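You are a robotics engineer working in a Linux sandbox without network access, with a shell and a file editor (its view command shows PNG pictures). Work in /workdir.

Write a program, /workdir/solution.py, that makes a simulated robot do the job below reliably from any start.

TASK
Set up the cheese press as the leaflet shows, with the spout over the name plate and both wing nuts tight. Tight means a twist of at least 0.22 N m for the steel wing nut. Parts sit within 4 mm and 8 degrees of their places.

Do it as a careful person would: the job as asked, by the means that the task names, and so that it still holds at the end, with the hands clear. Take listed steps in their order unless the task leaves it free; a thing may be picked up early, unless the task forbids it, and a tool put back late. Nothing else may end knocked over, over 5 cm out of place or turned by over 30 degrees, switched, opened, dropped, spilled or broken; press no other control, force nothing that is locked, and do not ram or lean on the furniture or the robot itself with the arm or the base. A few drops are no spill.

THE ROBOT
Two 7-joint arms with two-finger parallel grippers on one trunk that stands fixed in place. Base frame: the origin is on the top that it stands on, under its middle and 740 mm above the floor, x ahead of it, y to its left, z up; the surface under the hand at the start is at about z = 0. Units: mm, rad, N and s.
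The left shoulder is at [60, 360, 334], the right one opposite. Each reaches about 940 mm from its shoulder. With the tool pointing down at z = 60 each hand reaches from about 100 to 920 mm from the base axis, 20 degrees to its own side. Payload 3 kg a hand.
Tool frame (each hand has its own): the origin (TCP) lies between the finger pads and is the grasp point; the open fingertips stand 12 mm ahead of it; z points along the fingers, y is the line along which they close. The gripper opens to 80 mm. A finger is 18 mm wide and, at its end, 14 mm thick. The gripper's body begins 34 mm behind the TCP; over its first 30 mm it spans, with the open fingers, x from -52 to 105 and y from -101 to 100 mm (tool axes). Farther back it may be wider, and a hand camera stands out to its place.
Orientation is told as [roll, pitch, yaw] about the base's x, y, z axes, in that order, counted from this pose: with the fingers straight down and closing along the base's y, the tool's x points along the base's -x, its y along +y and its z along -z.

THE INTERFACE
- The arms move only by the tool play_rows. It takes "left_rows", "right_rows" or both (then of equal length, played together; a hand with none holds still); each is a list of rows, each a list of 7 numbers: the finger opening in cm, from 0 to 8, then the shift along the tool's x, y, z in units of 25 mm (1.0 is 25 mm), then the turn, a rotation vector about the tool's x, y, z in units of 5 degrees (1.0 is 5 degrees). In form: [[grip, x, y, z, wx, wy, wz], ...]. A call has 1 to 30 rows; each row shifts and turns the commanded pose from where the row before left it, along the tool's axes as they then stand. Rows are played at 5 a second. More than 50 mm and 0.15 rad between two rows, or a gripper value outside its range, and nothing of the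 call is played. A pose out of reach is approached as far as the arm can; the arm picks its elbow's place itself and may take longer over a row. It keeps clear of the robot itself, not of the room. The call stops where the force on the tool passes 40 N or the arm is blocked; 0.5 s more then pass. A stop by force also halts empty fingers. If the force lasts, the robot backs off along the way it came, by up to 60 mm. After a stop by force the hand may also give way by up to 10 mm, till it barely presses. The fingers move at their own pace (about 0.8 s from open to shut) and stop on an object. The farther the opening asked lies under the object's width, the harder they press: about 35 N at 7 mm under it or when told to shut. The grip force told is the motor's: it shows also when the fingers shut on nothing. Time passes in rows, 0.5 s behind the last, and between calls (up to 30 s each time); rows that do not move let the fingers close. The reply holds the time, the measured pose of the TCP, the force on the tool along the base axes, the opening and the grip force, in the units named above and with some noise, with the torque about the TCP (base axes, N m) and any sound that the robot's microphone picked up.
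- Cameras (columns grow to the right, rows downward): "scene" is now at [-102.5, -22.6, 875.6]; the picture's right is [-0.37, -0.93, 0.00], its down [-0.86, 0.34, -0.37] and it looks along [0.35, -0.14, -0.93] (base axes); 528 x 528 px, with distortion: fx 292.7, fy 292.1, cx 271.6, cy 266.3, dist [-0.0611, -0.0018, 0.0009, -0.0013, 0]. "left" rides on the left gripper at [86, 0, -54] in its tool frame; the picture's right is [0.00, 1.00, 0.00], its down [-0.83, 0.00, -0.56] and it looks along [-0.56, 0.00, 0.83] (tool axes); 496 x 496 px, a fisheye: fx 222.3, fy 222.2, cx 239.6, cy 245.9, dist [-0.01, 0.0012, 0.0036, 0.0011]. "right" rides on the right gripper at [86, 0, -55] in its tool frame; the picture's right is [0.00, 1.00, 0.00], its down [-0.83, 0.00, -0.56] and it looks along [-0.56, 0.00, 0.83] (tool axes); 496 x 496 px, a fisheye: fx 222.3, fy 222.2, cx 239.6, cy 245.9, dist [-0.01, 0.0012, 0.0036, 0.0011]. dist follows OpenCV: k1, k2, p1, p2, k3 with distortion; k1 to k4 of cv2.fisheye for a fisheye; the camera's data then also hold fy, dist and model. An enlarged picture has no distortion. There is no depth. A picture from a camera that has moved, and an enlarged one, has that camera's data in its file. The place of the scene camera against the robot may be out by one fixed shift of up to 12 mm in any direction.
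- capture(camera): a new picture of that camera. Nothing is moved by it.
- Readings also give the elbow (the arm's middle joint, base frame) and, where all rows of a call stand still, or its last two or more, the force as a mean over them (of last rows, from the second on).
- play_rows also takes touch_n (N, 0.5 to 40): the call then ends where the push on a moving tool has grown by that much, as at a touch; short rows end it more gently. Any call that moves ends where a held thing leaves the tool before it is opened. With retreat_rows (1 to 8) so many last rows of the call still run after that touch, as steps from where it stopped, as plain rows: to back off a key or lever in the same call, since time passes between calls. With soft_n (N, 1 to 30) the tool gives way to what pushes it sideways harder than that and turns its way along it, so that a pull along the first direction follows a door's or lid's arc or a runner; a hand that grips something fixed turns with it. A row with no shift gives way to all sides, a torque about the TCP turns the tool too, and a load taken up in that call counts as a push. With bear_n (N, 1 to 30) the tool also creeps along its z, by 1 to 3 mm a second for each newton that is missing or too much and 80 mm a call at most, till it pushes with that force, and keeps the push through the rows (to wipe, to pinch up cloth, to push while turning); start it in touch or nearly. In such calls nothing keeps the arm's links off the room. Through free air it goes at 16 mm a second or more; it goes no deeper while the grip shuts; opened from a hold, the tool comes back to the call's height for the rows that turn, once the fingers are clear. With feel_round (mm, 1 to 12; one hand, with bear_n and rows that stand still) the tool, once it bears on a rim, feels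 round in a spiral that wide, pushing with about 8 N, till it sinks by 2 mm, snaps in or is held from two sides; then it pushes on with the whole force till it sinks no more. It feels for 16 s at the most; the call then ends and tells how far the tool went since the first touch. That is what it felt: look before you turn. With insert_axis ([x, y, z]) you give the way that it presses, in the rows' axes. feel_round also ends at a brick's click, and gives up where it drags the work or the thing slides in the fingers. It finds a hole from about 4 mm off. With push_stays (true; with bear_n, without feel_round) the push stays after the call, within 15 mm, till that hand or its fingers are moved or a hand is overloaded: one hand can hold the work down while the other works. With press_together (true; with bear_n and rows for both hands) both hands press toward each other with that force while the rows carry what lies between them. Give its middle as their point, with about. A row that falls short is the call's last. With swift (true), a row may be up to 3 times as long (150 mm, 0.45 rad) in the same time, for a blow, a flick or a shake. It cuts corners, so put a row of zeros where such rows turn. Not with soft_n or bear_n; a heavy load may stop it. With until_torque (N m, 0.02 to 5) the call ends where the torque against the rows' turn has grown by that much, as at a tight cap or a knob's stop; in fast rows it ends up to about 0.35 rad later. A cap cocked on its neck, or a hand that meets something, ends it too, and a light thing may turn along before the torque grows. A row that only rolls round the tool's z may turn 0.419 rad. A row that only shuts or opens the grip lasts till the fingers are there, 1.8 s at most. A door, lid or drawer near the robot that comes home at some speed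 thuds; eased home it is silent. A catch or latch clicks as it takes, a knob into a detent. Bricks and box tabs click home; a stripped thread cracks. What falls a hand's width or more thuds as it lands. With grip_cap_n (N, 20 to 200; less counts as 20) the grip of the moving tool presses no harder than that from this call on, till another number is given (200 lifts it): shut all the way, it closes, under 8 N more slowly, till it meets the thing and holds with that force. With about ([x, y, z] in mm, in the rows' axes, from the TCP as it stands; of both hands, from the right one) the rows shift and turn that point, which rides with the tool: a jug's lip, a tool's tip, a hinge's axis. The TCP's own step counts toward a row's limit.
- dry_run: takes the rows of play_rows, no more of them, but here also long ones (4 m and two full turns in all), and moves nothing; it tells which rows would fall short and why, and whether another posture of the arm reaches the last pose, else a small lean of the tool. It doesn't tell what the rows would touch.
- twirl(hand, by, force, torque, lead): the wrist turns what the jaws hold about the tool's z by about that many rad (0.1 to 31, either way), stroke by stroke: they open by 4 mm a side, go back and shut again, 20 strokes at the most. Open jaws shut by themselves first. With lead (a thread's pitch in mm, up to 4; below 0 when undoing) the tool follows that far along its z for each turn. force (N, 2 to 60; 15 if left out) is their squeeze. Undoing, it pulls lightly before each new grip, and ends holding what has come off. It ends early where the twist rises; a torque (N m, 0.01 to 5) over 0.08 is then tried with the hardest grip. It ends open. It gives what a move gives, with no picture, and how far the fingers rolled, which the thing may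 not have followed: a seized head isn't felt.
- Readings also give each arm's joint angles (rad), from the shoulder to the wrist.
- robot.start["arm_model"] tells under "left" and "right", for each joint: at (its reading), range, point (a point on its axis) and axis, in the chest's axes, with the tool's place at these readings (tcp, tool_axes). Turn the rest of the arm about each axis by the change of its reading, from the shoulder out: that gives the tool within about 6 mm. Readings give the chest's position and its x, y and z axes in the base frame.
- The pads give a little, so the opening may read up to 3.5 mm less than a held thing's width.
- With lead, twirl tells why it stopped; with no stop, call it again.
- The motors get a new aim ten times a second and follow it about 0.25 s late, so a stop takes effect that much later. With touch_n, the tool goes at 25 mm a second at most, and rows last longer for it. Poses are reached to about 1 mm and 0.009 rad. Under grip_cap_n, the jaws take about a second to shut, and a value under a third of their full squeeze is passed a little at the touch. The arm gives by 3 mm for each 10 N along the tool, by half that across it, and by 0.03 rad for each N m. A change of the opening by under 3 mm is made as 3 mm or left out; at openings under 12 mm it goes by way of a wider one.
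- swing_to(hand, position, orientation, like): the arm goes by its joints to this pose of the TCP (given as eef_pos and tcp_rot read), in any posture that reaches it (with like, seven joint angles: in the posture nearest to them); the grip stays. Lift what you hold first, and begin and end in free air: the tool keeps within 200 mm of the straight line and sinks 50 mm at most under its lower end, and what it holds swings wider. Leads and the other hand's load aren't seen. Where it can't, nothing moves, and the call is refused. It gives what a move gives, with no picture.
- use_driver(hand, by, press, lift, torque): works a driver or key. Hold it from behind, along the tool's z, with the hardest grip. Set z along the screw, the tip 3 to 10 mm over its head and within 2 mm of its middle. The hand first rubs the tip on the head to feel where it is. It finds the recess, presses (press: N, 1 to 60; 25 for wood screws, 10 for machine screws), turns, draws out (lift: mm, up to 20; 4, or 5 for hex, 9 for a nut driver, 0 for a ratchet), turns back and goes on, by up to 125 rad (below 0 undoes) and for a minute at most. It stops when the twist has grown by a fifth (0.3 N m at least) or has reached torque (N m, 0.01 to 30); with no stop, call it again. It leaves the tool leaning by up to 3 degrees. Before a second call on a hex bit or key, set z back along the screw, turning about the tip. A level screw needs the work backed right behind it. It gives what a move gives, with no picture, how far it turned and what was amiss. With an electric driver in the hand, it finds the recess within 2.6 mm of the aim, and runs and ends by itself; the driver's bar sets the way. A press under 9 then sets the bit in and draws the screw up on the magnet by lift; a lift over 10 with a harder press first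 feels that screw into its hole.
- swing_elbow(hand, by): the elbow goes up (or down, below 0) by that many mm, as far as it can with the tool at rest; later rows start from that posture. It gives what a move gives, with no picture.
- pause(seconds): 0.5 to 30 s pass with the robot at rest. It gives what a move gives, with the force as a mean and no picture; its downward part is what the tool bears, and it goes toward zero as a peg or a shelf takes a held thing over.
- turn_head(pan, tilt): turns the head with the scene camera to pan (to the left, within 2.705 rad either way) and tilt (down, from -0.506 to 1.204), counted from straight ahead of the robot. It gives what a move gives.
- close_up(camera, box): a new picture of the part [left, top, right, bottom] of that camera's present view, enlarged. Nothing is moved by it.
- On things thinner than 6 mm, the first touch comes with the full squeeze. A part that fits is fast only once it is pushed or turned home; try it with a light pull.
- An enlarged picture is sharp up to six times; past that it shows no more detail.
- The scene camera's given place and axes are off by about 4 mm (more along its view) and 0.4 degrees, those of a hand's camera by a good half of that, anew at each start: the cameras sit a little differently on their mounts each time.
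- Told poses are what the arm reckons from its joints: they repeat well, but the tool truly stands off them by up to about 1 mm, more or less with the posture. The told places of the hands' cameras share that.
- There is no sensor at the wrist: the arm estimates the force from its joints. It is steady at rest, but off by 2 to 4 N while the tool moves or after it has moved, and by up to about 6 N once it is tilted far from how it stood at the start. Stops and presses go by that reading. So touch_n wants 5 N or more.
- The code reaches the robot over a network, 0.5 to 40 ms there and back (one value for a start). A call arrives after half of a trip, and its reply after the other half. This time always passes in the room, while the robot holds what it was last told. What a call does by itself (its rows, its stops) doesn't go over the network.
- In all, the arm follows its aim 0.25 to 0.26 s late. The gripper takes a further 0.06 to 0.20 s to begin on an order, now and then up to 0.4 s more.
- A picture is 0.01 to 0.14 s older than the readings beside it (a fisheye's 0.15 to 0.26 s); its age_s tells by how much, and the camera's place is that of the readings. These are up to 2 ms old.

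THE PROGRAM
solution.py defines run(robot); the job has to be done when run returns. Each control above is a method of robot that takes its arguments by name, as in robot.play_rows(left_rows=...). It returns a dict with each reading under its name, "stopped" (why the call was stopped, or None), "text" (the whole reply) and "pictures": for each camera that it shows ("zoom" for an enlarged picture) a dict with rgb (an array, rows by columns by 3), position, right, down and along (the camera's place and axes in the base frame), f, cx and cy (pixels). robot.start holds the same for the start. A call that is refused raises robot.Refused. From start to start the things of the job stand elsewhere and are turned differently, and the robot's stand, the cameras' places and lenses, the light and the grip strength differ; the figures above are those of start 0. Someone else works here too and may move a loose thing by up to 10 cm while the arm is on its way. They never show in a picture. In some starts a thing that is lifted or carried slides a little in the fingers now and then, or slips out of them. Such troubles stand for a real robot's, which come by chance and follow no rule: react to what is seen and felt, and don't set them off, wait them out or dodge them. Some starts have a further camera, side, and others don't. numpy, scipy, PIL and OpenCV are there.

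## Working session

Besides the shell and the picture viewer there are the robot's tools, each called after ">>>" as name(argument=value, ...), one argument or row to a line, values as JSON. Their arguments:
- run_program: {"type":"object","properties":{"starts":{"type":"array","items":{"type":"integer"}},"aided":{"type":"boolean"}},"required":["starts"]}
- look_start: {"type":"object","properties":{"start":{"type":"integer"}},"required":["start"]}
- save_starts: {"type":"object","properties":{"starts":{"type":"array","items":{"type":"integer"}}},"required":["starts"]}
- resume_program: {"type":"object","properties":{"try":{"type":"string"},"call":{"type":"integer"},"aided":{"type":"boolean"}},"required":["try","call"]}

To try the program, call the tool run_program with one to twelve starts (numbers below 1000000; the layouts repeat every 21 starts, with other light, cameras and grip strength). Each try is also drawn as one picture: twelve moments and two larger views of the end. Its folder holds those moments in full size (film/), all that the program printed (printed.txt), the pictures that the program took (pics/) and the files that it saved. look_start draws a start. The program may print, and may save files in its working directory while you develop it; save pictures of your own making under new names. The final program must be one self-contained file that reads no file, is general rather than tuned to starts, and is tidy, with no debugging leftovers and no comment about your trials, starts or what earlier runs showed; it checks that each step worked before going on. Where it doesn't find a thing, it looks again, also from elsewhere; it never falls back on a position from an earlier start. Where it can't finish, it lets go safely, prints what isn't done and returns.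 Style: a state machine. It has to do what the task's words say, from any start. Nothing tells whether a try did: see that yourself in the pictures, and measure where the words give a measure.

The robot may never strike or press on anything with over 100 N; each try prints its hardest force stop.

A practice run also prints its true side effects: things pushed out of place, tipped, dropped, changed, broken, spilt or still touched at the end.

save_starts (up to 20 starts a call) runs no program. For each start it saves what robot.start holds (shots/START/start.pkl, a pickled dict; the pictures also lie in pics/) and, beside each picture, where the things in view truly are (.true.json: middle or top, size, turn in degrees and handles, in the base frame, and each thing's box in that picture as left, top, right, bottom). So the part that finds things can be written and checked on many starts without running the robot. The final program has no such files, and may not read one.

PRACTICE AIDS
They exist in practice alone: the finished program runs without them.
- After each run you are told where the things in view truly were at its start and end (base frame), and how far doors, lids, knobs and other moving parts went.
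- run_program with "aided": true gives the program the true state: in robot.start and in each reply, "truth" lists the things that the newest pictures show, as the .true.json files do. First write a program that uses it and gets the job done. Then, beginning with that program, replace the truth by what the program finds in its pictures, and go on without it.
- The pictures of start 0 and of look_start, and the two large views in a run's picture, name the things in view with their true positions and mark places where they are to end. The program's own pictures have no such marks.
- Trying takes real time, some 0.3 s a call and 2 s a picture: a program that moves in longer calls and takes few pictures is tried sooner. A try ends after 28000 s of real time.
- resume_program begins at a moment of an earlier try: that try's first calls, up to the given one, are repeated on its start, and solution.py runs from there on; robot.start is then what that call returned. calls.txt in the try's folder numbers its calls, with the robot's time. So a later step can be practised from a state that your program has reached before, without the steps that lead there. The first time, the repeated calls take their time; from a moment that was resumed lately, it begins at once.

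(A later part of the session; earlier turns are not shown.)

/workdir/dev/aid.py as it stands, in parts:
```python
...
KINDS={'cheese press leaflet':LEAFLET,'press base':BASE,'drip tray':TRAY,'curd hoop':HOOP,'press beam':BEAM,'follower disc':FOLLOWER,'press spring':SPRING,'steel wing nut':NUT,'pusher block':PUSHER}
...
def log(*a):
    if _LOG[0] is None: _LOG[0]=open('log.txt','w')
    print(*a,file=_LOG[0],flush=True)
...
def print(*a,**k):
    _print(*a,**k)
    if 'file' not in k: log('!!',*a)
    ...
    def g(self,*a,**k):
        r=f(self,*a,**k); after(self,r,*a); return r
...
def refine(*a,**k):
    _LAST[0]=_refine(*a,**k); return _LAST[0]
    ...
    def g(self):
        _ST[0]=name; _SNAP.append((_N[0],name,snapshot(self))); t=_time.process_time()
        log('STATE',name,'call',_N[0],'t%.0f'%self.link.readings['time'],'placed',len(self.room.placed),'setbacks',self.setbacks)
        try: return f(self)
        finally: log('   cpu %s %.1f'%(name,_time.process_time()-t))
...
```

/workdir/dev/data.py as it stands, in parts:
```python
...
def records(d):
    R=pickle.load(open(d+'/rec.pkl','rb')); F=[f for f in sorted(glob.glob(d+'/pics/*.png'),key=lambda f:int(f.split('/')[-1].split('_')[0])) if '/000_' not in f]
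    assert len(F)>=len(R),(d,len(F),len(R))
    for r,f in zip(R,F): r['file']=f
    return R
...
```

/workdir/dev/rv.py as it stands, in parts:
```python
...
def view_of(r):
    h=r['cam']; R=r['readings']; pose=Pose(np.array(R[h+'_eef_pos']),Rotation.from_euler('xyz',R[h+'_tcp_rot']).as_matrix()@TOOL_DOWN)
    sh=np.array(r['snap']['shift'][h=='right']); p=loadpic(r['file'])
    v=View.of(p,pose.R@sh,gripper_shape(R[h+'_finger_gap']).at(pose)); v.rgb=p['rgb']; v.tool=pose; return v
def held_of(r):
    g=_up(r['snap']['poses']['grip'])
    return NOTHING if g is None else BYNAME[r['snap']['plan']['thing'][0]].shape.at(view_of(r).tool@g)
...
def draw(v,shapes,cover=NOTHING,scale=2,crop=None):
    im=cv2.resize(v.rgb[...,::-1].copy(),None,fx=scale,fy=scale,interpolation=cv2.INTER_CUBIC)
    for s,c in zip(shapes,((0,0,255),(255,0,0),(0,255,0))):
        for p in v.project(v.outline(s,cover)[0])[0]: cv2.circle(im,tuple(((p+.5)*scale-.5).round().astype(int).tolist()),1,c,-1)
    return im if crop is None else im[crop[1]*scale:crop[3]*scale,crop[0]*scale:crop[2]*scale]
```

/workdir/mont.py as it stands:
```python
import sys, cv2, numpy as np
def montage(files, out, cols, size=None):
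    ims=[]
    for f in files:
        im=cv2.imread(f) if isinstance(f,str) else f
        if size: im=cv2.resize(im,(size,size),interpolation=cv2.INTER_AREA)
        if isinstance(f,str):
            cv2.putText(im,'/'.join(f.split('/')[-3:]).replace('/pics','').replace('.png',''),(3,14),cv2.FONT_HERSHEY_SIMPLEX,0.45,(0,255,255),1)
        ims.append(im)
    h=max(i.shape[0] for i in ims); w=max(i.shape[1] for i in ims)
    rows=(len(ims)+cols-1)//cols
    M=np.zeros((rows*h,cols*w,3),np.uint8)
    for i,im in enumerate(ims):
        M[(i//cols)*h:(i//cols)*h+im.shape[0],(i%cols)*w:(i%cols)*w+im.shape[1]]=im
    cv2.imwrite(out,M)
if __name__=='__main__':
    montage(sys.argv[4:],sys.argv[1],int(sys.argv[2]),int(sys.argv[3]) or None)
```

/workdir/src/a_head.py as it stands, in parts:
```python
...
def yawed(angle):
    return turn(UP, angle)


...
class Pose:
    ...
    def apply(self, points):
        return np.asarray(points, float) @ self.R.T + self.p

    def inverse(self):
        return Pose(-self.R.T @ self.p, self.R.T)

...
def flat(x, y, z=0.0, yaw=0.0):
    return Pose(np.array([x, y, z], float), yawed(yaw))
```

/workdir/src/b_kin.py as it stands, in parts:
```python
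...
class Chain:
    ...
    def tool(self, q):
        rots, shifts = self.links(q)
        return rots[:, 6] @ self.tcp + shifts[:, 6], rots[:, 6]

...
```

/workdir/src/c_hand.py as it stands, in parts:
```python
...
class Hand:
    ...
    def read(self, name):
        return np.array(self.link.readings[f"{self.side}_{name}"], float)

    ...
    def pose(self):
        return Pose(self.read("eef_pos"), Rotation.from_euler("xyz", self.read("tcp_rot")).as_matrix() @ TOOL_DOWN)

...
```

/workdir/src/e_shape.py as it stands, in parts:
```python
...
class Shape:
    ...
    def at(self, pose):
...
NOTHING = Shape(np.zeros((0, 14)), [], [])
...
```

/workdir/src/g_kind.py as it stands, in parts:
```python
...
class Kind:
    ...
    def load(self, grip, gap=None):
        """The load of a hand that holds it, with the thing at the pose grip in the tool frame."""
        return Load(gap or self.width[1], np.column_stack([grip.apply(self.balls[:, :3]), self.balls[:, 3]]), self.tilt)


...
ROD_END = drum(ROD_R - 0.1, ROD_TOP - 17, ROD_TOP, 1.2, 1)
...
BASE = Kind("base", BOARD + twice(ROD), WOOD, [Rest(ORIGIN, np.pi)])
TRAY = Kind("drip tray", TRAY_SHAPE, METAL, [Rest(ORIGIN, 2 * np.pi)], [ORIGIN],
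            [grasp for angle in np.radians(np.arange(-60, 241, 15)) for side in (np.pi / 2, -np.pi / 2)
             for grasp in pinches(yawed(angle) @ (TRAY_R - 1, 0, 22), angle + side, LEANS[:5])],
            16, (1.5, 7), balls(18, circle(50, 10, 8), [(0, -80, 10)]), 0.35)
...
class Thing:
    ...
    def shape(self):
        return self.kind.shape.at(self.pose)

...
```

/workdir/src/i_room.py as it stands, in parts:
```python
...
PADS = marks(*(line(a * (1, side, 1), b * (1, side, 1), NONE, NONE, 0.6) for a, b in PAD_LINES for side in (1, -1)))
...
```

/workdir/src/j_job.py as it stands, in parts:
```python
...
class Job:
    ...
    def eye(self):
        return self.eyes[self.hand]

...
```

View /tmp/m.png

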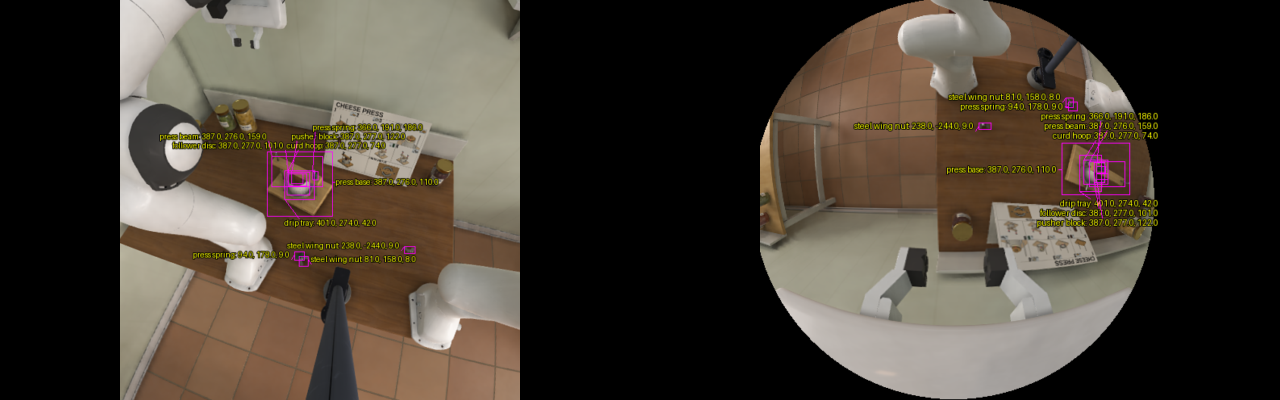

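```bash
cd /workdir && cat > /tmp/a.py <<'E'
import pickle,glob,numpy as np
for r in sorted(glob.glob('runs/03[56]_start*')):
    try: S=pickle.load(open(r+'/states.pkl','rb'))
    except: continue
    print(r[5:],np.round(S[-1][2]['shift'],1).tolist(), S[-1][2]['table'])
E
python3 /tmp/a.py; cat src/f_see.py
```

```text
035_start1 [[0.1, 0.2, -3.2], [0.7, -1.8, 0.5]] 766.0
035_start10 [[0.9, 0.6, 2.4], [-2.0, 0.4, 1.4]] 571.0
035_start11 [[-3.2, -2.2, 0.5], [0.2, 0.9, 1.6]] 667.0
035_start12 [[0.0, 0.0, 0.0], [0.0, 0.0, 0.0]] None
035_start13 [[-2.0, 1.8, 2.2], [3.4, -2.9, -3.7]] 565.9999999999999
035_start2 [[0.5, 1.6, 0.3], [2.5, 1.0, -2.3]] 563.0
035_start3 [[1.6, 0.8, 0.3], [-0.1, -0.8, -4.2]] 868.0
035_start4 [[-1.0, 0.8, -1.1], [1.5, 1.6, -0.3]] 469.0
035_start5 [[0.3, -0.4, -0.7], [-3.4, 0.4, 3.4]] 963.0
035_start6 [[0.0, 0.0, 0.0], [0.0, 0.0, 0.0]] None
035_start8 [[1.2, -0.5, 1.2], [-3.8, 0.8, -3.4]] 565.0
035_start9 [[0.8, 0.6, 1.2], [2.1, -2.7, -1.6]] 469.00000000000006
036_start65 [[-3.0, 0.8, 0.3], [-0.9, 2.2, 3.6]] 569.0
036_start69 [[-0.3, 0.9, -1.1], [-1.2, 1.5, 5.3]] 967.0
036_start70 [[-2.9, -1.4, 3.1], [-0.1, -1.3, -1.3]] 768.0
036_start71 [[2.3, -0.1, -6.5], [1.6, 1.1, 1.1]] 568.0
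036_start74 [[2.1, -1.0, -0.6], [3.9, -0.3, -5.2]] 663.0
036_start75 [[-2.6, -1.1, 4.0], [2.1, 0.6, -5.2]] 966.0
036_start77 [[-3.3, 1.2, -2.3], [-1.6, 0.4, -1.0]] 865.0
036_start78 [[-2.3, 1.7, -0.7], [-0.7, -1.8, 0.9]] 966.0
036_start79 [[1.7, 0.2, -2.2], [-1.4, 2.4, -0.2]] 869.0
036_start80 [[1.0, -1.2, -2.2], [1.4, 0.9, -1.2]] 849.0
036_start81 [[1.1, -0.9, 1.6], [-0.7, -0.3, 4.7]] 468.99999999999994
036_start82 [[1.1, -1.3, -4.6], [-2.7, -2.7, -0.8]] 669.0
# ---------------------------------------------------------------------------------------------
# Pictures, and fitting shapes to them
# ---------------------------------------------------------------------------------------------
def tones(rgb):
    """Brightness, redness and yellowness as logarithms, so that exposure and cast only shift them."""
    red, green, blue = cv2.split(np.log(rgb.astype(np.float32) + 6))
    return cv2.merge([(red + 2 * green + blue) / 4, red - green, (red + green) / 2 - blue])


class View:
    """A picture's tones with its camera, and what is known to stand in the way."""

    def __init__(self, tone, camera, focal, centre, bend=None, cover=NOTHING):
        self.tone, self.camera, self.cover = tone, camera, cover
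        self.focal, self.centre, self.bend = np.array(focal, float), np.array(centre, float), bend
        self.cache = {}

    @classmethod
    def of(cls, picture, shift=NONE, cover=NOTHING):
        axes = np.column_stack([picture[name] for name in ("right", "down", "along")])
        camera = Pose(picture["position"] + shift, Rotation.from_matrix(axes).as_matrix())
        return cls(tones(picture["rgb"]), camera, (picture["f"], picture.get("fy", picture["f"])),
                   (picture["cx"], picture["cy"]), picture.get("dist"), cover)

    def behind(self, shape):
        """The same picture, with the shape in the way too."""
        return View(self.tone, self.camera, self.focal, self.centre, self.bend, self.cover + shape)

    def project(self, points):
        """Pixels of the points, and which of them lie in the picture."""
        local = (points - self.camera.p) @ self.camera.R
        if self.bend is None:
            plane, inside = local[..., :2] / np.maximum(local[..., 2:], 1), local[..., 2] > 1
        else:
            off = np.linalg.norm(local[..., :2], axis=-1, keepdims=True) + 1e-9
            angle = np.arctan2(off, local[..., 2:])
            plane = local[..., :2] / off * angle * np.polyval([*self.bend[::-1], 1], angle ** 2)
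            inside = angle[..., 0] < FISHEYE_ANGLE
        pixels = plane * self.focal + self.centre
        return pixels, inside & (pixels > 1).all(-1) & (pixels < np.array(self.tone.shape[1::-1]) - 2).all(-1)

    def place(self, pixels, z):
        """Where the rays of a picture without distortion meet the height z."""
        plane = (np.asarray(pixels, float) - self.centre) / self.focal
        rays = np.concatenate([plane, np.ones_like(plane[..., :1])], -1) @ self.camera.R.T
        return self.camera.p + rays * (z - self.camera.p[2]) / rays[..., 2:]

    def grain(self, points, directions):
        """Millimetres per pixel at the points, along the directions."""
        return 0.1 / (np.linalg.norm(self.project(points + 0.1 * directions)[0] - self.project(points)[0], axis=-1) + 1e-9)

    def blurred(self, blur):
        if ("tone", blur) not in self.cache:
            self.cache["tone", blur] = cv2.GaussianBlur(self.tone * EDGE_TONES, (0, 0), blur)
        return self.cache["tone", blur]

    def grain_field(self, blur):
        """The direction of the edges as vectors of the doubled angle, near 1 long on a clear edge."""
        if ("field", blur) not in self.cache:
            dx, dy = (cv2.Sobel(self.blurred(blur), -1, *order, scale=blur / 8) for order in ((1, 0), (0, 1)))
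            xx, yy, xy = (dx * dx).sum(2), (dy * dy).sum(2), (dx * dy).sum(2)
            field = cv2.merge([xx - yy, 2 * xy]) / (xx + yy + FAINT_EDGE ** 2)[..., None]
            self.cache["field", blur] = cv2.GaussianBlur(field, (0, 0), blur * 0.7)
        return self.cache["field", blur]

    def outline(self, shape, cover=NOTHING):
        outline = shape.outline(self.camera.p, self.cover + cover)
        inside = self.project(outline[0])[1]
        return [column[inside] for column in outline]


FISHEYE_ANGLE = 1.05
EDGE_TONES = np.array([1.0, 2.0, 1.2], np.float32)
FAINT_EDGE = 0.03
SEEN, SURE = 0.5, 0.68
BLURS = np.array([0.8, 1.3, 2.0, 3.0, 4.5, 7.0])


def sample(image, pixels):
    """The image at rows of pixels."""
    return cv2.remap(image, pixels.astype(np.float32), None, cv2.INTER_LINEAR, borderMode=cv2.BORDER_REPLICATE)


def blur_for(pixels):
    return float(BLURS[np.abs(np.log(BLURS / pixels)).argmin()])


def edge_offsets(view, points, tangents, across, reach):
    """For each edge sample, how far across it the picture's edge lies (mm), and how clear that is."""
    grain = view.grain(points, across)
    reach = np.maximum(reach, 2.5 * grain)
    blur = blur_for(np.median(reach / grain) / 7)
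    steps = np.linspace(-1, 1, 25)
    ends = [view.project(points + way * reach[:, None] * across)[0] for way in (-1, 0, 1)]
    along = unit(view.project(points + 0.1 * tangents)[0] - ends[1] + 1e-9) * blur * 1.5
    pixels = ends[1][:, None] + (ends[2] - ends[0])[:, None] / 2 * steps[:, None]
    profile = sum(sample(view.blurred(blur), pixels + way * along[:, None]) for way in (-1, 0, 1)) / 3
    slope = np.linalg.norm(np.gradient(profile, axis=1), axis=2) * (12 * blur * grain / reach)[:, None]
    left, middle, right = slope[:, :-2], slope[:, 1:-1], slope[:, 2:]
    clear = middle ** 2 / (middle ** 2 + FAINT_EDGE ** 2) * ((middle > left) & (middle >= right))
    rows, best = np.arange(len(points)), (clear * middle ** 0.3 * np.exp(-1.5 * steps[1:-1] ** 2)).argmax(1)
    left, middle, right = left[rows, best], middle[rows, best], right[rows, best]
    between = np.clip((right - left) / (2 * (2 * middle - left - right) + 1e-9), -0.5, 0.5)
    return (steps[best + 1] + between / 12) * reach, clear[rows, best], grain


@dataclass
class Fit:
    pose: Pose
    match: float
    count: float


ON_TABLE = np.array([20.0, 20, 0, 0, 0, 0.3])
ROUND_ON_TABLE = np.array([20.0, 20, 0, 0, 0, 0])


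def refine(shape, pose, views, freedom, reach, axes=np.eye(3), cover=NOTHING):
    """Moves the shape onto the pictures' edges. The freedom gives the spread of its shifts and turns in the axes."""
    middle = shape.edges[:, :3].mean(0)
    total, match, count = np.zeros(6), 0.0, 0.0
    for span in (*np.geomspace(reach, min(reach, 0.9), 5), 0.9):
        centre, placed, rows = pose.apply(middle), shape.at(pose), []
        for view in views:
            points, tangents, across, weight, _ = view.outline(placed, cover)
            if len(points) > 3:
                offset, clear, grain = edge_offsets(view, points, tangents, across, span)
                levers = np.hstack([across @ axes, np.cross(points - centre, across) @ axes]) * freedom
                rows.append(np.column_stack([levers, offset, weight, clear, np.maximum(grain * 0.8, span / 4 + 0.1)]))
        if not rows:
            return Fit(pose, 0.0, 0.0)
        rows = np.vstack(rows)
        levers, (offset, weight, clear, noise) = rows[:, :6], rows[:, 6:].T
        step = np.zeros(6)
        for width in (4.0, 2.5, 1.5, 1.5):
            trust = weight * clear / (1 + ((offset - levers @ step) / (width * noise)) ** 2) ** 2 / (3 * noise) ** 2
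            step = np.linalg.solve(levers.T * trust @ levers + np.eye(6), levers.T * trust @ offset - total)
        total += step
        rot = turn(axes @ (step * freedom)[3:], 1.0)
        pose = Pose(centre + axes @ (step * freedom)[:3] + rot @ (pose.p - centre), rot @ pose.R)
        count = weight.sum()
        match = (weight * clear * np.exp(-((offset - levers @ step) / (2 * noise)) ** 2)).sum() / count
    return Fit(pose, match, count)


def scan(shape, guesses, view, reach, cover=NOTHING, keep=3):
    """Slides each guess over the level ground within the reach; gives the poses that meet the most edges."""
    found = []
    grain = float(view.grain(guesses[0].p, view.camera.R[:, 0]))
    pitch = max(reach / 9, 1.5 * grain)
    field = view.grain_field(blur_for(0.6 * pitch / grain))
    line_of = np.arange(-np.ceil(reach / pitch), np.ceil(reach / pitch) + 1) * pitch
    shifts = np.array([(x, y, 0) for x in line_of for y in line_of if np.hypot(x, y) <= reach + pitch])
    for guess in guesses:
        points, tangents, _, weight, _ = view.outline(shape.at(guess), cover)
        if len(points) < 8:
            continue
        pixels = view.project(points)[0]
        along, east, north = ((view.project(points + way * 0.1)[0] - pixels) * 10 for way in (tangents, *np.eye(3)[:2]))
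        angle = 2 * np.arctan2(along[:, 0], -along[:, 1])
        moved = pixels + shifts[:, :1, None] * east + shifts[:, 1:2, None] * north
        score = np.einsum("gnk,kn->g", sample(field, moved), weight * [np.cos(angle), np.sin(angle)]) / (weight.sum() + 5)
        for _ in range(2):
            best = score.argmax()
            found.append((score[best], guess.shifted(shifts[best])))
            score[np.linalg.norm(shifts - shifts[best], axis=1) < 3 * pitch] = -1
    return [pose for _, pose in sorted(found, key=lambda entry: -entry[0])[:keep]], pitch


def plan_view(views, x_range, y_range):
    """Blends pictures from one place into one that looks straight down, a millimetre of the table a pixel."""
    eye = views[0].camera.p
    x, y = np.meshgrid(np.arange(*x_range, dtype=np.float32), np.arange(*y_range, dtype=np.float32)[::-1])
    ground = np.stack([x, y, np.zeros_like(x)], -1)
    total, weights = np.zeros(ground.shape, np.float32), np.zeros(x.shape, np.float32)
    for view in views:
        pixels, inside = view.project(ground)
        tone = sample(view.tone, pixels)
        shared = inside & (weights > 0)
        if shared.any():
            tone += np.median(total[shared][::17] / weights[shared][::17, None] - tone[shared][::17], axis=0)
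        border = np.minimum(pixels, np.array(view.tone.shape[1::-1]) - pixels).min(-1)
        weight = inside * (np.clip(border / 30, 0, 1) * (view.focal[0] / 300) ** 3 if view.bend is None else 0.01)
        total += tone * weight[..., None]
        weights += weight
    camera = Pose(eye, np.diag([1.0, -1.0, -1.0]))
    return View(total / (weights[..., None] + 1e-9), camera, (eye[2], eye[2]), (eye[0] - x[0, 0], y[0, 0] - eye[1]),
                cover=views[0].cover)
```

```bash
cd /workdir && cat > /tmp/a.py <<'E'
exec(open('/workdir/dev/off.py').read())
R=records('runs/036_start80')
sel=[r for r in R if r['cam']=='left' and r['tag'] in('start','approach','seat','check')][:14]
for r in sel: print(r['call'],r['tag'],r['zoom'],r['readings']['left_eef_pos'])
ims=[]
for r in [sel[1],sel[2],sel[4],sel[8]]:
    v=view_of(r)
    if r['tag']=='start':
        ims.append(draw(v,[PADS.at(v.tool)],scale=1)); v.cover=NOTHING; ims[-1]=draw(v,[PADS.at(v.tool)],scale=1); continue
    sh=[]
    for t in r['truth']:
        k=KINDS.get(t['name'])
        if k in(TRAY,BASE):
            R_=yawed(np.radians(t['yaw'])); sh.append(k.shape.at(Pose(np.array(t['centre'])-R_@k.middle,R_)))
    ims.append(draw(v,sh,scale=1))
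from mont import montage
montage(ims,'/tmp/m.png',2,600)
E
python3 /tmp/a.py
```

```text
9 start False [410.1, 360.1, 621.5]
10 start True [410.1, 360.1, 621.5]
44 approach False [411.7, 513.5, 111.7]
45 approach True [411.7, 513.5, 111.7]
49 approach False [409.8, 522.3, 44.8]
50 approach True [409.8, 522.3, 44.8]
66 seat False [435.3, 198.9, 275.9]
67 seat True [435.3, 198.9, 275.9]
71 seat False [432.5, 194.9, 80.7]
72 seat True [432.5, 194.9, 80.7]
83 check False [433.8, 193.7, 94.9]
84 check True [433.8, 193.7, 94.9]
89 approach False [439.6, 197.8, 277.1]
90 approach True [439.6, 197.8, 277.1]
```

View /tmp/m.png

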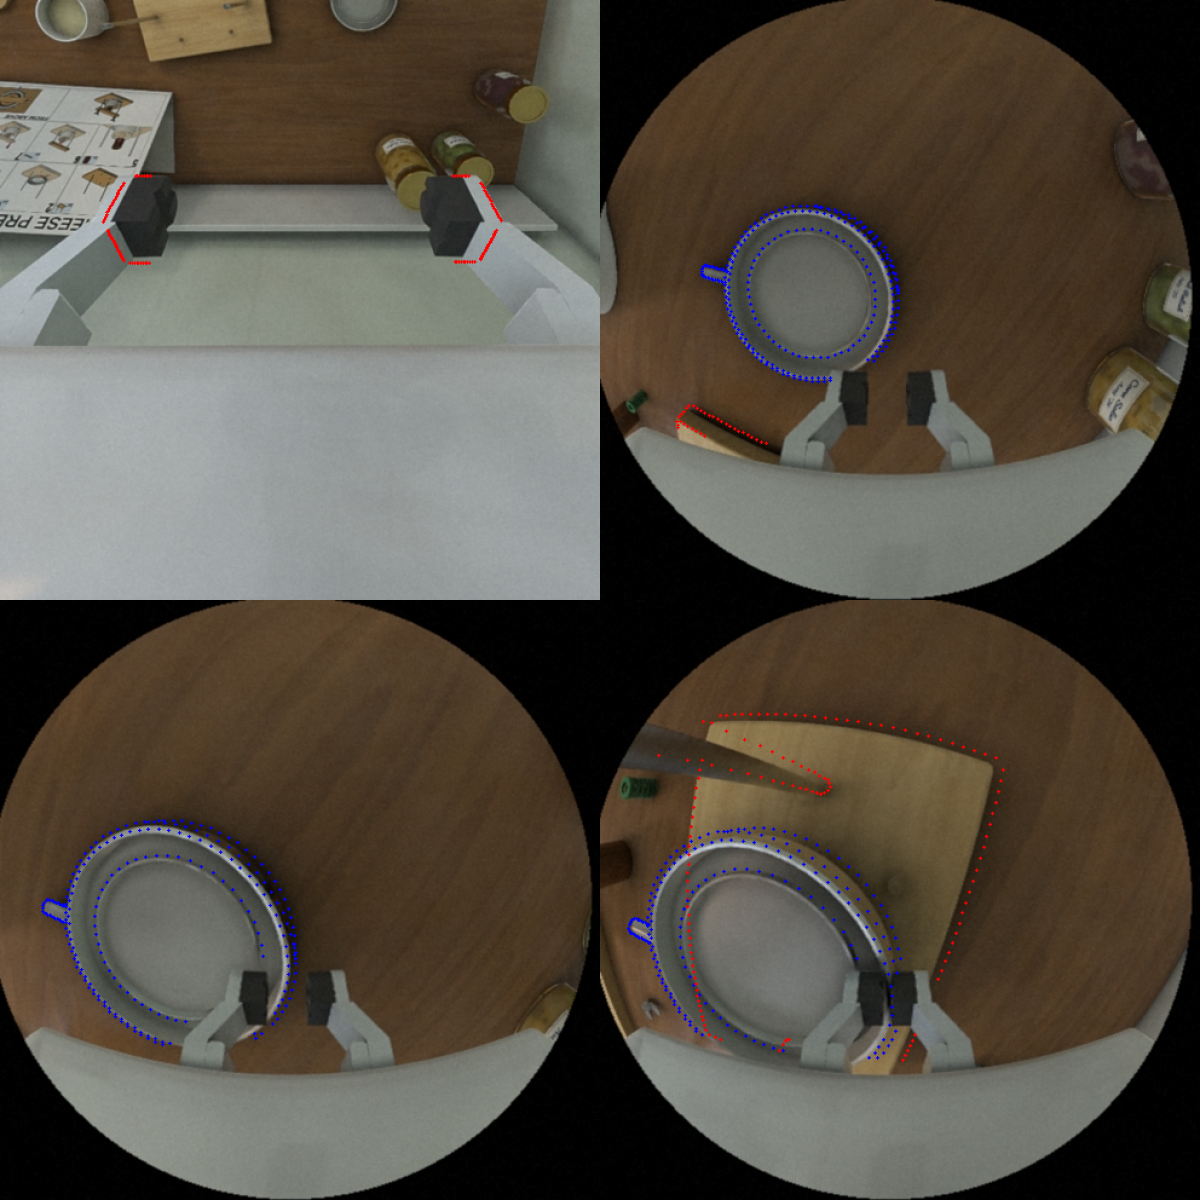

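```bash
cd /workdir && cat > /tmp/a.py <<'E'
exec(open('/workdir/dev/off.py').read())
import time
ALONG=np.array([-0.56,0,0.83])
for run in sorted(glob.glob('runs/03[56]_start*')):
    try: R=[r for r in records(run) if r['tag']=='start' and r['zoom']]
    except Exception as e: continue
    S=pickle.load(open(run+'/states.pkl','rb'))[-1][2]['shift']
    for r in R:
        r['snap']['shift']=[[0,0,0]]*2; v=view_of(r); v.cover=NOTHING; tool=v.tool; t=time.time()
        F=[refine(PADS,tool@Pose(a*ALONG+(0,y,0)+d*np.array([0.83,0,0.56]),np.eye(3)),[v],np.array([4,4,4,0,0,0.]),2.0,tool.R) for a in(-10,-5,0,5,10) for y in(-3,0,3) for d in(-3,0,3)]
        F.sort(key=lambda f:-f.match); out=[]
        for f in F:
            s=-tool.inverse().apply(f.pose.p)
            if all(np.linalg.norm(s-o)>1.5 for _,o in out): out.append((f.match,s))
        old=np.array(S[r['cam']=='right'])
        print(run[5:],r['cam'][0],'DIFF' if np.linalg.norm(old-out[0][1])>1 else '    ',*('%.2f %s'%(m,s.round(1)) for m,s in out[:2]),'%.1fs'%(time.time()-t))
E
python3 /tmp/a.py
```

```text
035_start1 l      0.99 [ 0.   0.2 -3.2] 0.73 [-3.7 -2.2 -0.8] 0.3s
035_start1 r      0.99 [ 0.8 -1.8  0.6] 0.73 [ 3.4 -3.5 -1.1] 0.4s
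035_start10 l      0.93 [0.9 0.6 2.4] 0.72 [-2.9  3.1  4.8] 0.4s
035_start10 r      0.94 [-2.   0.4  1.4] 0.69 [-5.7 -2.   3.7] 0.4s
035_start11 l      0.99 [-3.3 -2.2  0.5] 0.72 [-6.9  0.3  2.9] 0.3s
035_start11 r      0.99 [0.2 0.9 1.6] 0.73 [-3.5 -1.5  3.9] 0.3s
035_start13 l      0.96 [-2.1  1.8  2.2] 0.66 [ 4.7 -2.6 -2.4] 0.3s
035_start13 r      0.98 [ 3.4 -2.9 -3.7] 0.74 [-0.6 -0.2 -0.9] 0.4s
035_start2 l      0.99 [0.5 1.6 0.3] 0.71 [ 1.8  0.8 -0.5] 0.4s
035_start2 r      0.97 [ 2.5  1.  -2.3] 0.71 [-1.6  3.5  0.4] 0.4s
035_start3 l      0.98 [1.6 0.8 0.3] 0.70 [-2.4 -1.6  2.6] 0.3s
035_start3 r      0.99 [-0.1 -0.8 -4.2] 0.69 [-3.9  1.6 -1.7] 0.3s
035_start4 l      0.97 [-1.   0.8 -1.1] 0.72 [-4.6  3.1  1.3] 0.3s
035_start4 r      0.98 [ 1.5  1.6 -0.3] 0.72 [-2.3  4.   2.2] 0.3s
035_start5 l      0.98 [ 0.3 -0.4 -0.7] 0.71 [-3.5 -2.8  1.8] 0.3s
035_start5 r      0.99 [-3.4  0.4  3.4] 0.69 [-6.9  2.7  5.6] 0.3s
035_start8 l      0.98 [ 1.2 -0.5  1.2] 0.71 [-2.8  2.   3.6] 0.3s
035_start8 r      0.98 [-3.8  0.8 -3.4] 0.76 [-2.4 -0.2 -4.4] 0.3s
035_start9 l      0.97 [0.8 0.6 1.2] 0.73 [-3.   3.   3.7] 0.3s
035_start9 r      0.98 [ 2.1 -2.7 -1.7] 0.71 [-1.9 -0.1  0.9] 0.4s
036_start65 l      0.97 [-3.   0.8  0.3] 0.71 [-6.7  3.1  2.5] 0.3s
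036_start65 r      0.99 [-0.9  2.2  3.6] 0.73 [-4.7 -0.2  5.6] 0.3s
036_start69 l      0.98 [-0.3  0.9 -1.1] 0.76 [ 0.9  0.1 -2.1] 0.4s
036_start69 r      0.99 [-1.2  1.5  5.3] 0.75 [ 1.4 -0.1  3.7] 0.3s
036_start70 l      0.97 [-3.  -1.4  3. ] 0.72 [-1.2 -2.5  2.1] 0.3s
036_start70 r      0.98 [-0.1 -1.3 -1.3] 0.70 [ 1.6 -2.5 -2.6] 0.4s
036_start71 l      0.98 [ 2.3 -0.2 -6.5] 0.71 [-1.7  2.4 -3.7] 0.3s
036_start71 r      0.97 [1.6 1.1 1.1] 0.71 [-2.4 -1.4  3.5] 0.4s
036_start74 l      0.98 [ 2.1 -1.  -0.6] 0.73 [-1.6  1.4  1.7] 0.3s
036_start74 r      0.97 [ 3.9 -0.3 -5.2] 0.72 [-0.1 -2.7 -2.5] 0.3s
036_start75 l      0.98 [-2.7 -1.1  4. ] 0.75 [ 0.1 -3.1  2.3] 0.4s
036_start75 r      0.93 [ 2.1  0.6 -5.3] 0.69 [-1.9  2.9 -2.9] 0.4s
036_start77 l      0.98 [-3.3  1.2 -2.3] 0.78 [-1.4 -0.  -3.6] 0.3s
036_start77 r      0.98 [-1.6  0.4 -1.1] 0.68 [-0.1 -0.6 -2.1] 0.4s
036_start78 l      0.99 [-2.3  1.7 -0.7] 0.72 [ 0.1  3.3 -2.4] 0.4s
036_start78 r      0.97 [-0.7 -1.8  0.9] 0.69 [-4.5  0.9  3.5] 0.4s
036_start79 l      0.95 [ 1.7  0.2 -2.2] 0.72 [-2.2 -2.2  0.2] 0.4s
036_start79 r      0.98 [-1.4  2.4 -0.2] 0.70 [ 1.2  4.2 -1.9] 0.4s
036_start80 l DIFF 0.98 [ 5.2  1.2 -4.6] 0.74 [ 6.9  0.3 -5.6] 0.4s
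036_start80 r      0.98 [ 1.4  0.9 -1.2] 0.78 [ 3.2  2.1 -2.4] 0.3s
036_start81 l      0.98 [ 1.1 -0.9  1.6] 0.72 [-2.6  1.5  4. ] 0.3s
036_start81 r DIFF 0.98 [-2.4 -1.4  5.9] 0.70 [-6.  -3.6  7.7] 0.4s
036_start82 l      0.97 [ 1.1 -1.3 -4.7] 0.71 [-2.9  1.4 -1.8] 0.4s
036_start82 r      0.97 [-2.7 -2.7 -0.7] 0.68 [-6.5 -0.1  1.6] 0.4s
```

```bash
cd /workdir && awk '/STATE choose.*placed 7/{exit} {print}' runs/036_start82/log.txt | grep -E "^=plan|^=grip|^!!|=let_in|=refit|=press|^STATE (check|seat)|locate" | cut -c1-170 | sed 's/\[0\.[0-9., ]*\] \[/[/' | sed -n '14,110p' | grep -v "^STATE" | cut -c1-125; tail -1 runs/036_start82/log.txt | cut -c1-900
```

```text
   locate m0.89 n70 moved [ 1.9 -0.1  0. ] -0.2deg
   locate m0.90 n70 moved [0. 0. 0.] 0.0deg
=let_in drip tray True foot 32.3
   locate m0.71 n257 moved [-0.7 -1.2  0. ] 0.0deg
=refit drip tray True m0.71 n257 at [221.6   7.9  42. ] err [-1.4  0.9 -0. ] yaw 17/17.0 tilt 0/0
=plan curd hoop right cost 0.8 (0.0 0.3) press grasp [ 0. 44. 70.] lean 0.00 [ 0.5  -0.11  0.    2.72  0.    0.53  1.28] [ 1.
   locate m0.68 n134 moved [ 3.1 -2.9  0. ] 0.0deg
=refit curd hoop True m0.68 n134 at [ 384.1 -202.4   37.5] err [-0.9 -0.4 -0.5] yaw -45/-166.0 tilt 0/0
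   locate m0.72 n120 moved [0.2 0.5 0. ] 0.0deg
=refit curd hoop True m0.71 n120 at [ 384.3 -201.8   37.5] err [-0.7  0.2 -0.5] yaw -45/-166.0 tilt 0/0
=grip curd hoop [  0.2 -44.2  69.8] at [ 384.3 -201.6  127.6] err [-0.7  0.4  0.6] yaw -46/-166.0 tilt 0/0
=grip curd hoop [  0.2 -43.9  70.4] at [216.5  22.7 292.2] err [-0.5 -0.3  0.2] yaw -4/-126.0 tilt 0/0
   locate m0.82 n314 moved [ 0.9 -0.8  0. ] -0.1deg
=press True at [217.3  21.7 111.1] err [-1.7 -0.3  1.1] yaw 17/17.0 tilt 0/0
=grip curd hoop [ -0.3 -43.5  69.8] at [217.3  21.8 102.2] err [-0.7 -0.2  0.2] yaw -4/-127.0 tilt 0/0
   locate m0.72 n116 moved [ 0.9 -0.3  0. ] 0.0deg
   locate m0.90 n124 moved [0.2 1.1 0. ] -0.1deg
=let_in curd hoop True foot 36.4
   locate m0.64 n124 moved [-0.2 -0.1  0. ] 0.0deg
=refit curd hoop True m0.64 n124 at [218.1  22.5  73.5] err [-0.9  0.5 -0.5] yaw -5/-128.0 tilt 0/0
=plan follower left cost 7.9 (1.0 4.8) press grasp [ 0.  0. 30.] lean 0.30 [ 1.42  0.32  0.08  2.31  0.58  0.37 -1.39] [ 1.03
   locate m0.77 n120 moved [1.5 0.9 0. ] 0.0deg
=refit follower True m0.77 n120 at [  99.3 -190.8   17.5] err [ 1.3  0.2 -0.5] yaw -135/-43.0 tilt 0/0
   locate m0.74 n113 moved [-0.7 -0.6  0. ] 0.0deg
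=refit follower True m0.74 n113 at [  98.6 -191.3   17.5] err [ 0.6 -0.3 -0.5] yaw -135/-43.0 tilt 0/0
=grip follower [ 7.1  1.1 28.6] at [  98.2 -192.8  107.4] err [-0.8 -1.8  0.4] yaw -135/-43.0 tilt 0/0
=grip follower [ 7.1  1.1 28.6] at [217.1  21.4 272.7] err [-0.9 -1.6 -0.3] yaw -133/-41.0 tilt 0/0
   locate m0.81 n513 moved [2.5 0.9 0. ] 0.0deg
=press True at [219.8  22.6 111.1] err [0.8 0.6 1.1] yaw 17/17.0 tilt 0/0
=grip follower [ 7.1  1.1 28.6] at [219.5  22.4 137.9] err [-0.5 -1.6 -0.1] yaw -133/-38.0 tilt 0/0
   locate m0.72 n94 moved [-0.5 -1.1  0. ] 0.0deg
   locate m0.85 n120 moved [0.2 0.7 0. ] 0.1deg
=let_in follower True foot 84.3
   locate m0.76 n70 moved [1.6 2.7 0. ] 0.0deg
=refit follower True m0.76 n70 at [221.1  25.  101.5] err [ 1.1  0.  -0.5] yaw -133/-38.0 tilt 0/0
=plan pusher right cost 1.2 (0.4 0.2) press grasp [ 0.  0. 41.] lean 0.00 [ 0.05  0.34  0.69  2.31 -0.38  0.6   0.24] [ 1.18 
   locate m0.63 n102 moved [ 3.5 -2.   0. ] 0.0deg
   locate m0.63 n102 moved [ 3.4 -2.   0. ] 0.0deg
   locate m0.34 n134 moved [ 20.1 -42.8   0. ] -150.9deg
=refit pusher True m0.34 n134 at [441.6  -0.8  26. ] err [-0.4  1.2  0. ] yaw 45/99.0 tilt 0/0
   locate m0.65 n102 moved [ 0.3 -0.2  0. ] 0.0deg
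   locate m0.65 n103 moved [ 0.3 -0.2  0. ] 0.0deg
   locate m0.39 n124 moved [  7.2 -46.5   0. ] -148.3deg
=refit pusher True m0.38 n124 at [442.  -1.  26.] err [-0.  1.  0.] yaw 45/99.0 tilt 0/0
=grip pusher [-0.3  0.5 41.1] at [441.9  -0.6 115.9] err [-0.1  0.4 -0.1] yaw 45/99.0 tilt 0/0
=grip pusher [-0.3  0.5 41.1] at [219.7  22.6 281.1] err [-0.3  0.6  0.1] yaw 47/101.0 tilt 0/0
   locate m0.76 n654 moved [-1.4 -0.2  0. ] -0.1deg
=press True at [218.4  22.5 111.1] err [-0.6  0.5  1.1] yaw 17/17.0 tilt 0/0
=grip pusher [-0.3  0.5 41.1] at [218.1  22.2 152.3] err [0.1 1.2 0.3] yaw 47/101.0 tilt 0/0
   locate m0.63 n156 moved [1.  2.5 0. ] 0.0deg
   locate m0.83 n151 moved [-0.6 -3.   0. ] -0.1deg
=let_in pusher True foot 95.9
   locate m0.69 n102 moved [0.1 0.5 0. ] 0.0deg
=refit pusher True m0.69 n102 at [219.1  23.5 122. ] err [ 0.1  0.5 -0. ] yaw 47/100.0 tilt 0/0
=plan beam left cost 5.1 (0.2 1.6) press grasp [-45.   0.  17.] lean 0.00 [ 0.66  0.73  0.65  1.8  -0.59  0.82 -0.11] [ 0.99 
   locate m0.90 n170 moved [0.4 1.4 0. ] 0.0deg
=refit beam True m0.90 n170 at [ 256.5 -299.7   11. ] err [0.5 0.3 0. ] yaw -99/-99.0 tilt 0/0
   locate m0.51 n126 moved [10.2 -2.6 -0. ] 0.5deg
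   locate m0.20 n126 moved [ 7.6 -1.2  0. ] -94.5deg
   locate m0.33 n97 moved [ 15.4 -18.6   0. ] -98.1deg
=refit beam True m0.33 n97 at [ 266.6 -302.3   11. ] err [ 8.6 59.7  0. ] yaw -98/-98.0 tilt 0/0
=grip beam [-45.1   0.   18.1] at [ 267.3 -302.6  100.7] err [ 9.3 60.4 -0.3] yaw -99/-98.0 tilt 0/0
=grip beam [-46.    0.1  17.3] at [217.6  22.1 266.7] err [56.6 19.1  1.7] yaw -163/-161.0 tilt 1/0
   locate m0.77 n220 moved [ 3.  -0.6  0. ] 0.1deg
=press True at [221.4  21.8 111.1] err [ 2.4 -0.2  1.1] yaw 17/17.0 tilt 0/0
=grip beam [-46.    0.1  17.3] at [235.7 -20.9 244.8] err [56.7 19.1  2.8] yaw -163/-161.0 tilt 0/2
=grip beam [-46.4   0.1  17.4] at [207.3  64.5 244.6] err [56.3 19.5  2.6] yaw -163/-161.0 tilt 1/2
   locate m0.87 n119 moved [-1.9 -0.4 -0. ] -0.2deg
=let_in beam True foot 147.0
   locate m0.42 n130 moved [-7.7 -3.9  0. ] 0.2deg
=refit beam False m0.40 n130 at [219.5  21.4 159. ] err [-75.5 165.4 148. ] yaw -163/-150.0 tilt 0/0
!! check: the beam is not seen at its place
=press True at [217.   25.  111.1] err [-2.   3.   1.1] yaw 17/17.0 tilt 0/0
=plan beam left cost 5.7 (1.0 1.7) press grasp [-45.   0.  17.] lean 0.00 [ 1.05  0.38  0.    2.21 -0.    0.55 -1.57] [ 1.01 
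   locate m0.93 n170 moved [1.  0.1 0. ] -0.0deg
=refit beam True m0.93 n170 at [ 295.3 -144.3   11. ] err [ 0.3 -0.3  0. ] yaw -150/-150.0 tilt 0/0
   locate m0.96 n126 moved [-0.4 -0.2  0. ] -0.0deg
=refit beam True m0.96 n126 at [ 294.9 -144.6   11. ] err [-0.1 -0.6  0. ] yaw -150/-150.0 tilt 0/0
=grip beam [-45.    0.9  17.6] at [ 295.7 -145.4  101. ] err [ 0.7 -0.4  0. ] yaw -150/-150.0 tilt 0/0
=grip beam [-45.3   0.8  16.9] at [216.7  25.4 266.3] err [-0.3 -0.6  0.3] yaw -163/-163.0 tilt 1/0
   locate m0.75 n205 moved [ 4.  -2.7  0. ] -0.4deg
=press True at [220.9  22.2 111.1] err [1.9 0.2 1.1] yaw 17/17.0 tilt 0/0
=grip beam [-45.4   0.7  17.3] at [234.  -20.9 244.3] err [ 0.  -0.9  0.3] yaw -163/-163.0 tilt 0/0
=grip beam [-45.4   0.7  17.3] at [207.4  65.2 244.8] err [ 0.4 -0.8 -0.2] yaw -163/-163.0 tilt 0/0
   locate m0.87 n127 moved [-1.3 -1.   0. ] 0.1deg
=let_in beam False foot 169.3
=grip beam [-45.4   0.7  17.3] at [219.8  21.  243.9] err [-0.2 -1.   0.9] yaw -163/-163.0 tilt 0/1
END [('press base', [219.0, 22.0, 110.0], 17.0, 0), ('drip tray', [223.0, 10.0, 42.0], 17.0, 0), ('curd hoop', [219.0, 25.0, 74.0], -128.0, 0), ('follower disc', [218.0, 25.0, 101.0], -37.0, 0), ('pusher block', [218.0, 26.0, 122.0], 103.0, 0), ('press beam', [218.0, 22.0, 159.0], -163.0, 0), ('press spring', [302.0, 48.0, 186.0], 120.0, 0), ('press spring', [134.0, -3.0, 186.0], 163.0, 0), ('steel wing nut', [289.0, 35.0, 181.0], 85.0, 0), ('steel wing nut', [134.0, -3.0, 221.0], -104.0, 0)]
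```

```bash
cd /workdir && cat > /tmp/g.py <<'E'
import sys,glob,re,collections,numpy as np
D=collections.defaultdict(list)
for run in sorted(glob.glob('runs/03[56]_start*')):
    if run.endswith(('80','81')): continue
    try: L=open(run+'/log.txt').read().splitlines()
    except: continue
    k=0; loc=[]
    for l in L:
        if l.startswith('STATE'): state=l.split()[1]; k=0; loc=[]
        if l.startswith('   locate'): loc.append(float(l.split()[1][1:]))
        m=re.match(r'=refit (.*) (True|False) m([\d.]+) .* err \[(.*)\] yaw',l)
        if m:
            e=np.linalg.norm(np.array(m.group(4).split(),float)); D[m.group(1),state,k].append((loc[0],e,run[5:])); k+=1; loc=[]
for key in sorted(D):
    v=D[key]; g=sorted(m for m,e,_ in v if e<5)
    print(key,'good',g[:4],'med',np.median(g),'bad',[(m,round(e)) for m,e,_ in v if e>=5])
E
python3 /tmp/g.py | sed 's/np.float64//g'; awk '/STATE choose.*placed 7/{p=1} p' runs/036_start82/log.txt | grep -E "locate|=let_in|=press|touch_n" | cut -c1-135 | head -24
```

```text
('beam', 'approach', 0) good [0.9, 0.9, 0.9, 0.91] med 0.95 bad []
('beam', 'approach', 1) good [0.87, 0.93, 0.93, 0.93] med 0.96 bad [(0.51, 60)]
('beam', 'check', 0) good [0.77, 0.78, 0.79, 0.79] med 0.81 bad [(0.42, 234)]
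('curd hoop', 'approach', 0) good [0.67, 0.68, 0.74, 0.75] med 0.8 bad []
('curd hoop', 'approach', 1) good [0.7, 0.71, 0.71, 0.72] med 0.815 bad [(0.16, 71)]
('curd hoop', 'check', 0) good [0.62, 0.64, 0.65, 0.69] med 0.755 bad []
('drip tray', 'approach', 0) good [0.62, 0.73, 0.76, 0.77] med 0.8 bad []
('drip tray', 'approach', 1) good [0.72, 0.73, 0.74, 0.75] med 0.79 bad [(0.23, 88)]
('drip tray', 'check', 0) good [0.71, 0.71, 0.76, 0.77] med 0.8 bad []
('follower', 'approach', 0) good [0.65, 0.69, 0.7, 0.71] med 0.76 bad []
('follower', 'approach', 1) good [0.67, 0.68, 0.69, 0.69] med 0.74 bad [(0.24, 91)]
('follower', 'check', 0) good [0.68, 0.68, 0.69, 0.69] med 0.715 bad []
('pusher', 'approach', 0) good [0.63, 0.72, 0.72, 0.72] med 0.76 bad []
('pusher', 'approach', 1) good [0.65, 0.69, 0.72, 0.73] med 0.77 bad []
('pusher', 'check', 0) good [0.69, 0.7, 0.72, 0.72] med 0.765 bad []
('spring', 'approach', 0) good [0.38, 0.45, 0.62, 0.62] med 0.915 bad []
('spring', 'approach', 1) good [0.69, 0.7, 0.75, 0.77] med 0.905 bad []
('spring', 'check', 0) good [0.75, 0.76, 0.78, 0.8] med 0.84 bad []
('wing nut', 'approach', 0) good [0.46, 0.52, 0.53, 0.53] med 0.725 bad [(0.67, 5), (0.06, 720), (0.07, 681), (0.17, 267), (0.06, 707), (0.05, 650)]
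('wing nut', 'approach', 1) good [0.41, 0.42, 0.52, 0.52] med 0.72 bad [(0.2, 67)]
('wing nut', 'check', 0) good [0.64, 0.64, 0.64, 0.64] med 0.68 bad []
   locate m0.78 n96 moved [-2.  -1.1  0. ] -0.5deg
  #476 play_ l t491.1 p[329.5, -455.0, 41.1] r[0.0, 0.569, 2.183] F[-0.3, -0.5, 2.8] T[0.44, 0.01, 0.16] g55.6/0 {'touch_n': 8}   
   locate m0.83 n96 moved [0.4 0.5 0. ] 0.2deg
  #483 play_ l t496.6 p[329.4, -454.7, 15.1] r[0.0, 0.569, 2.183] F[1.0, -0.2, 0.5] T[0.27, 0.18, 0.07] g55.6/0 {'touch_n': 6.0}   
   locate m0.74 n410 moved [-0.3 -3.2  0. ] -0.0deg
=press True at [218.1  20.1 111.1] err [-0.9 -1.9  1.1] yaw 17/17.0 tilt 0/0
   locate m0.58 n70 moved [-4.1  7.   0. ] 0.0deg
  #512 play_ l t519.1 p[132.0, -5.2, 236.0] r[0.012, -1.0, 1.855] F[1.1, -1.0, 0.5] T[-0.07, -0.01, 0.53] g41.0/34 {'touch_n': 6.0} ["s
  #514 play_ l t521.0 p[132.3, -5.0, 236.1] r[0.012, -1.0, 1.855] F[1.0, 0.5, 1.6] T[-0.29, -0.02, 0.57] g41.0/34 {'touch_n': 6.0} ["st
=let_in wing nut False foot 219.3
   locate m0.56 n70 moved [ 0.4 -1.2  0. ] 0.0deg
  #531 play_ l t532.4 p[132.9, -8.2, 236.1] r[0.014, -1.0, 1.855] F[-0.4, -0.2, 0.7] T[-0.27, 0.03, 0.44] g41.0/33 {'touch_n': 6.0} ["s
  #533 play_ l t534.3 p[132.8, -8.2, 236.1] r[0.024, -1.007, 1.845] F[-0.3, -0.2, 0.5] T[-0.3, 0.04, 0.4] g41.0/33 {'touch_n': 6.0} ["s
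=let_in wing nut False foot 219.3
   locate m0.84 n35 moved [1.5 2.1 0. ] 0.0deg
  #545 play_ l t542.8 p[133.9, -2.7, 235.9] r[0.024, -1.007, 1.845] F[-1.1, 0.1, 3.0] T[-0.27, -0.13, 0.55] g41.0/34 {'touch_n': 6.0} [
  #547 play_ l t544.7 p[134.3, -2.7, 235.9] r[0.031, -0.998, 1.84] F[1.2, 0.1, 2.1] T[-0.26, 0.0, 0.54] g41.0/34 {'touch_n': 6.0} ["sto
=let_in wing nut False foot 219.1
   locate m0.77 n35 moved [ 0.9 -2.3  0. ] 0.0deg
  #559 play_ l t553.4 p[137.0, -6.1, 235.9] r[0.01, -1.002, 1.859] F[0.7, 0.8, 0.4] T[-0.23, 0.02, 0.54] g41.0/34 {'touch_n': 6.0} ["st
  #561 play_ l t555.3 p[136.7, -6.1, 235.7] r[0.032, -0.998, 1.84] F[0.1, 0.4, -0.1] T[-0.2, 0.04, 0.47] g41.0/34 {'touch_n': 6.0} ["st
=let_in wing nut False foot 218.9
   locate m0.83 n35 moved [-1.   2.4  0. ] 0.0deg
  #573 play_ l t563.9 p[132.5, -4.5, 235.6] r[0.01, -1.002, 1.859] F[1.1, 0.8, 2.1] T[-0.28, 0.05, 0.62] g41.0/34 {'touch_n': 6.0} ["st
```

```bash
cd /workdir && for r in runs/036_start* runs/035_start*; do echo ${r#runs/} $(grep "=let_in" $r/log.txt 2>/dev/null | awk '{k=substr($2,1,2); printf "%s%s ", k, ($(NF-2)=="True"?"":"!" int($NF))}'); done; cat > /tmp/a.py <<'E'
exec(open('/workdir/dev/off.py').read())
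R=[r for r in records('runs/036_start82') if r['tag']=='seat' and 495<r['call']<512]
ims=[]
for r in R:
    v=view_of(r); print(r['call'],r['zoom'],v.camera.p)
    if r['zoom']: ims.append(draw(v,[ROD_END.at(flat(134.6,-3.6))],held_of(r),scale=1))
from mont import montage
montage(ims[-4:],'/tmp/m.png',4,330)
E
python3 /tmp/a.py
```

```text
036_start65 dr cu fo pu be sp sp wi
036_start69 dr cu fo pu be sp sp wi wi
036_start70 dr cu fo pu be sp sp wi wi
036_start71 dr cu fo pu be sp sp wi
036_start74 dr cu fo pu be sp sp wi
036_start75 dr cu fo pu be sp sp!218 sp!219 sp wi wi
036_start77 dr cu fo pu be sp sp wi wi
036_start78 dr cu fo pu be sp
036_start79 dr cu fo pu be sp sp wi!220 wi wi
036_start80 dr dr dr dr cu fo pu be sp sp!218 sp!218 sp wi wi
036_start81 dr cu fo pu be sp sp wi wi
036_start82 dr cu fo pu be be!169 be!219 be sp sp wi!219 wi!219 wi!219 wi!218 wi!219 wi!218 wi!219 wi wi
035_start1 dr cu fo pu be sp sp wi wi
035_start10 dr cu fo pu be!185 be!219 be sp sp!217 sp!217 sp wi wi
035_start11 dr cu fo pu be sp sp wi!218 wi!218 wi!218 wi!218 wi!218 wi!218 wi!218 wi!218 wi!218 wi!218 wi!218 wi!218 wi!218 wi!218
035_start12
035_start13 dr cu fo pu be!182 be!219 be sp sp wi
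035_start2 dr cu fo pu be sp sp wi!218 wi!218 wi!218 wi!218 wi!218 wi!218 wi!218 wi!218 wi!218 wi!218 wi!218 wi!218 wi!218 wi!218
035_start3 dr cu fo pu be sp sp wi wi
035_start4 dr cu fo pu be sp sp!197 sp!216 sp wi wi
035_start5 dr!35 dr!38 dr dr cu fo pu be sp sp wi!220 wi wi
035_start6
035_start8 dr cu fo pu be sp sp wi!219 wi!219 wi!218 wi!219 wi!219 wi!219 wi!219
035_start9 dr!36 dr cu fo pu be sp sp wi!219 wi wi
496 True [ 166.47 -101.61  230.36]
500 False [194.27 -95.31 209.16]
501 True [194.27 -95.31 209.16]
502 True [194.27 -95.31 209.16]
505 False [ 148.77 -109.92  208.77]
506 True [ 148.77 -109.92  208.77]
507 True [ 148.77 -109.92  208.77]
```

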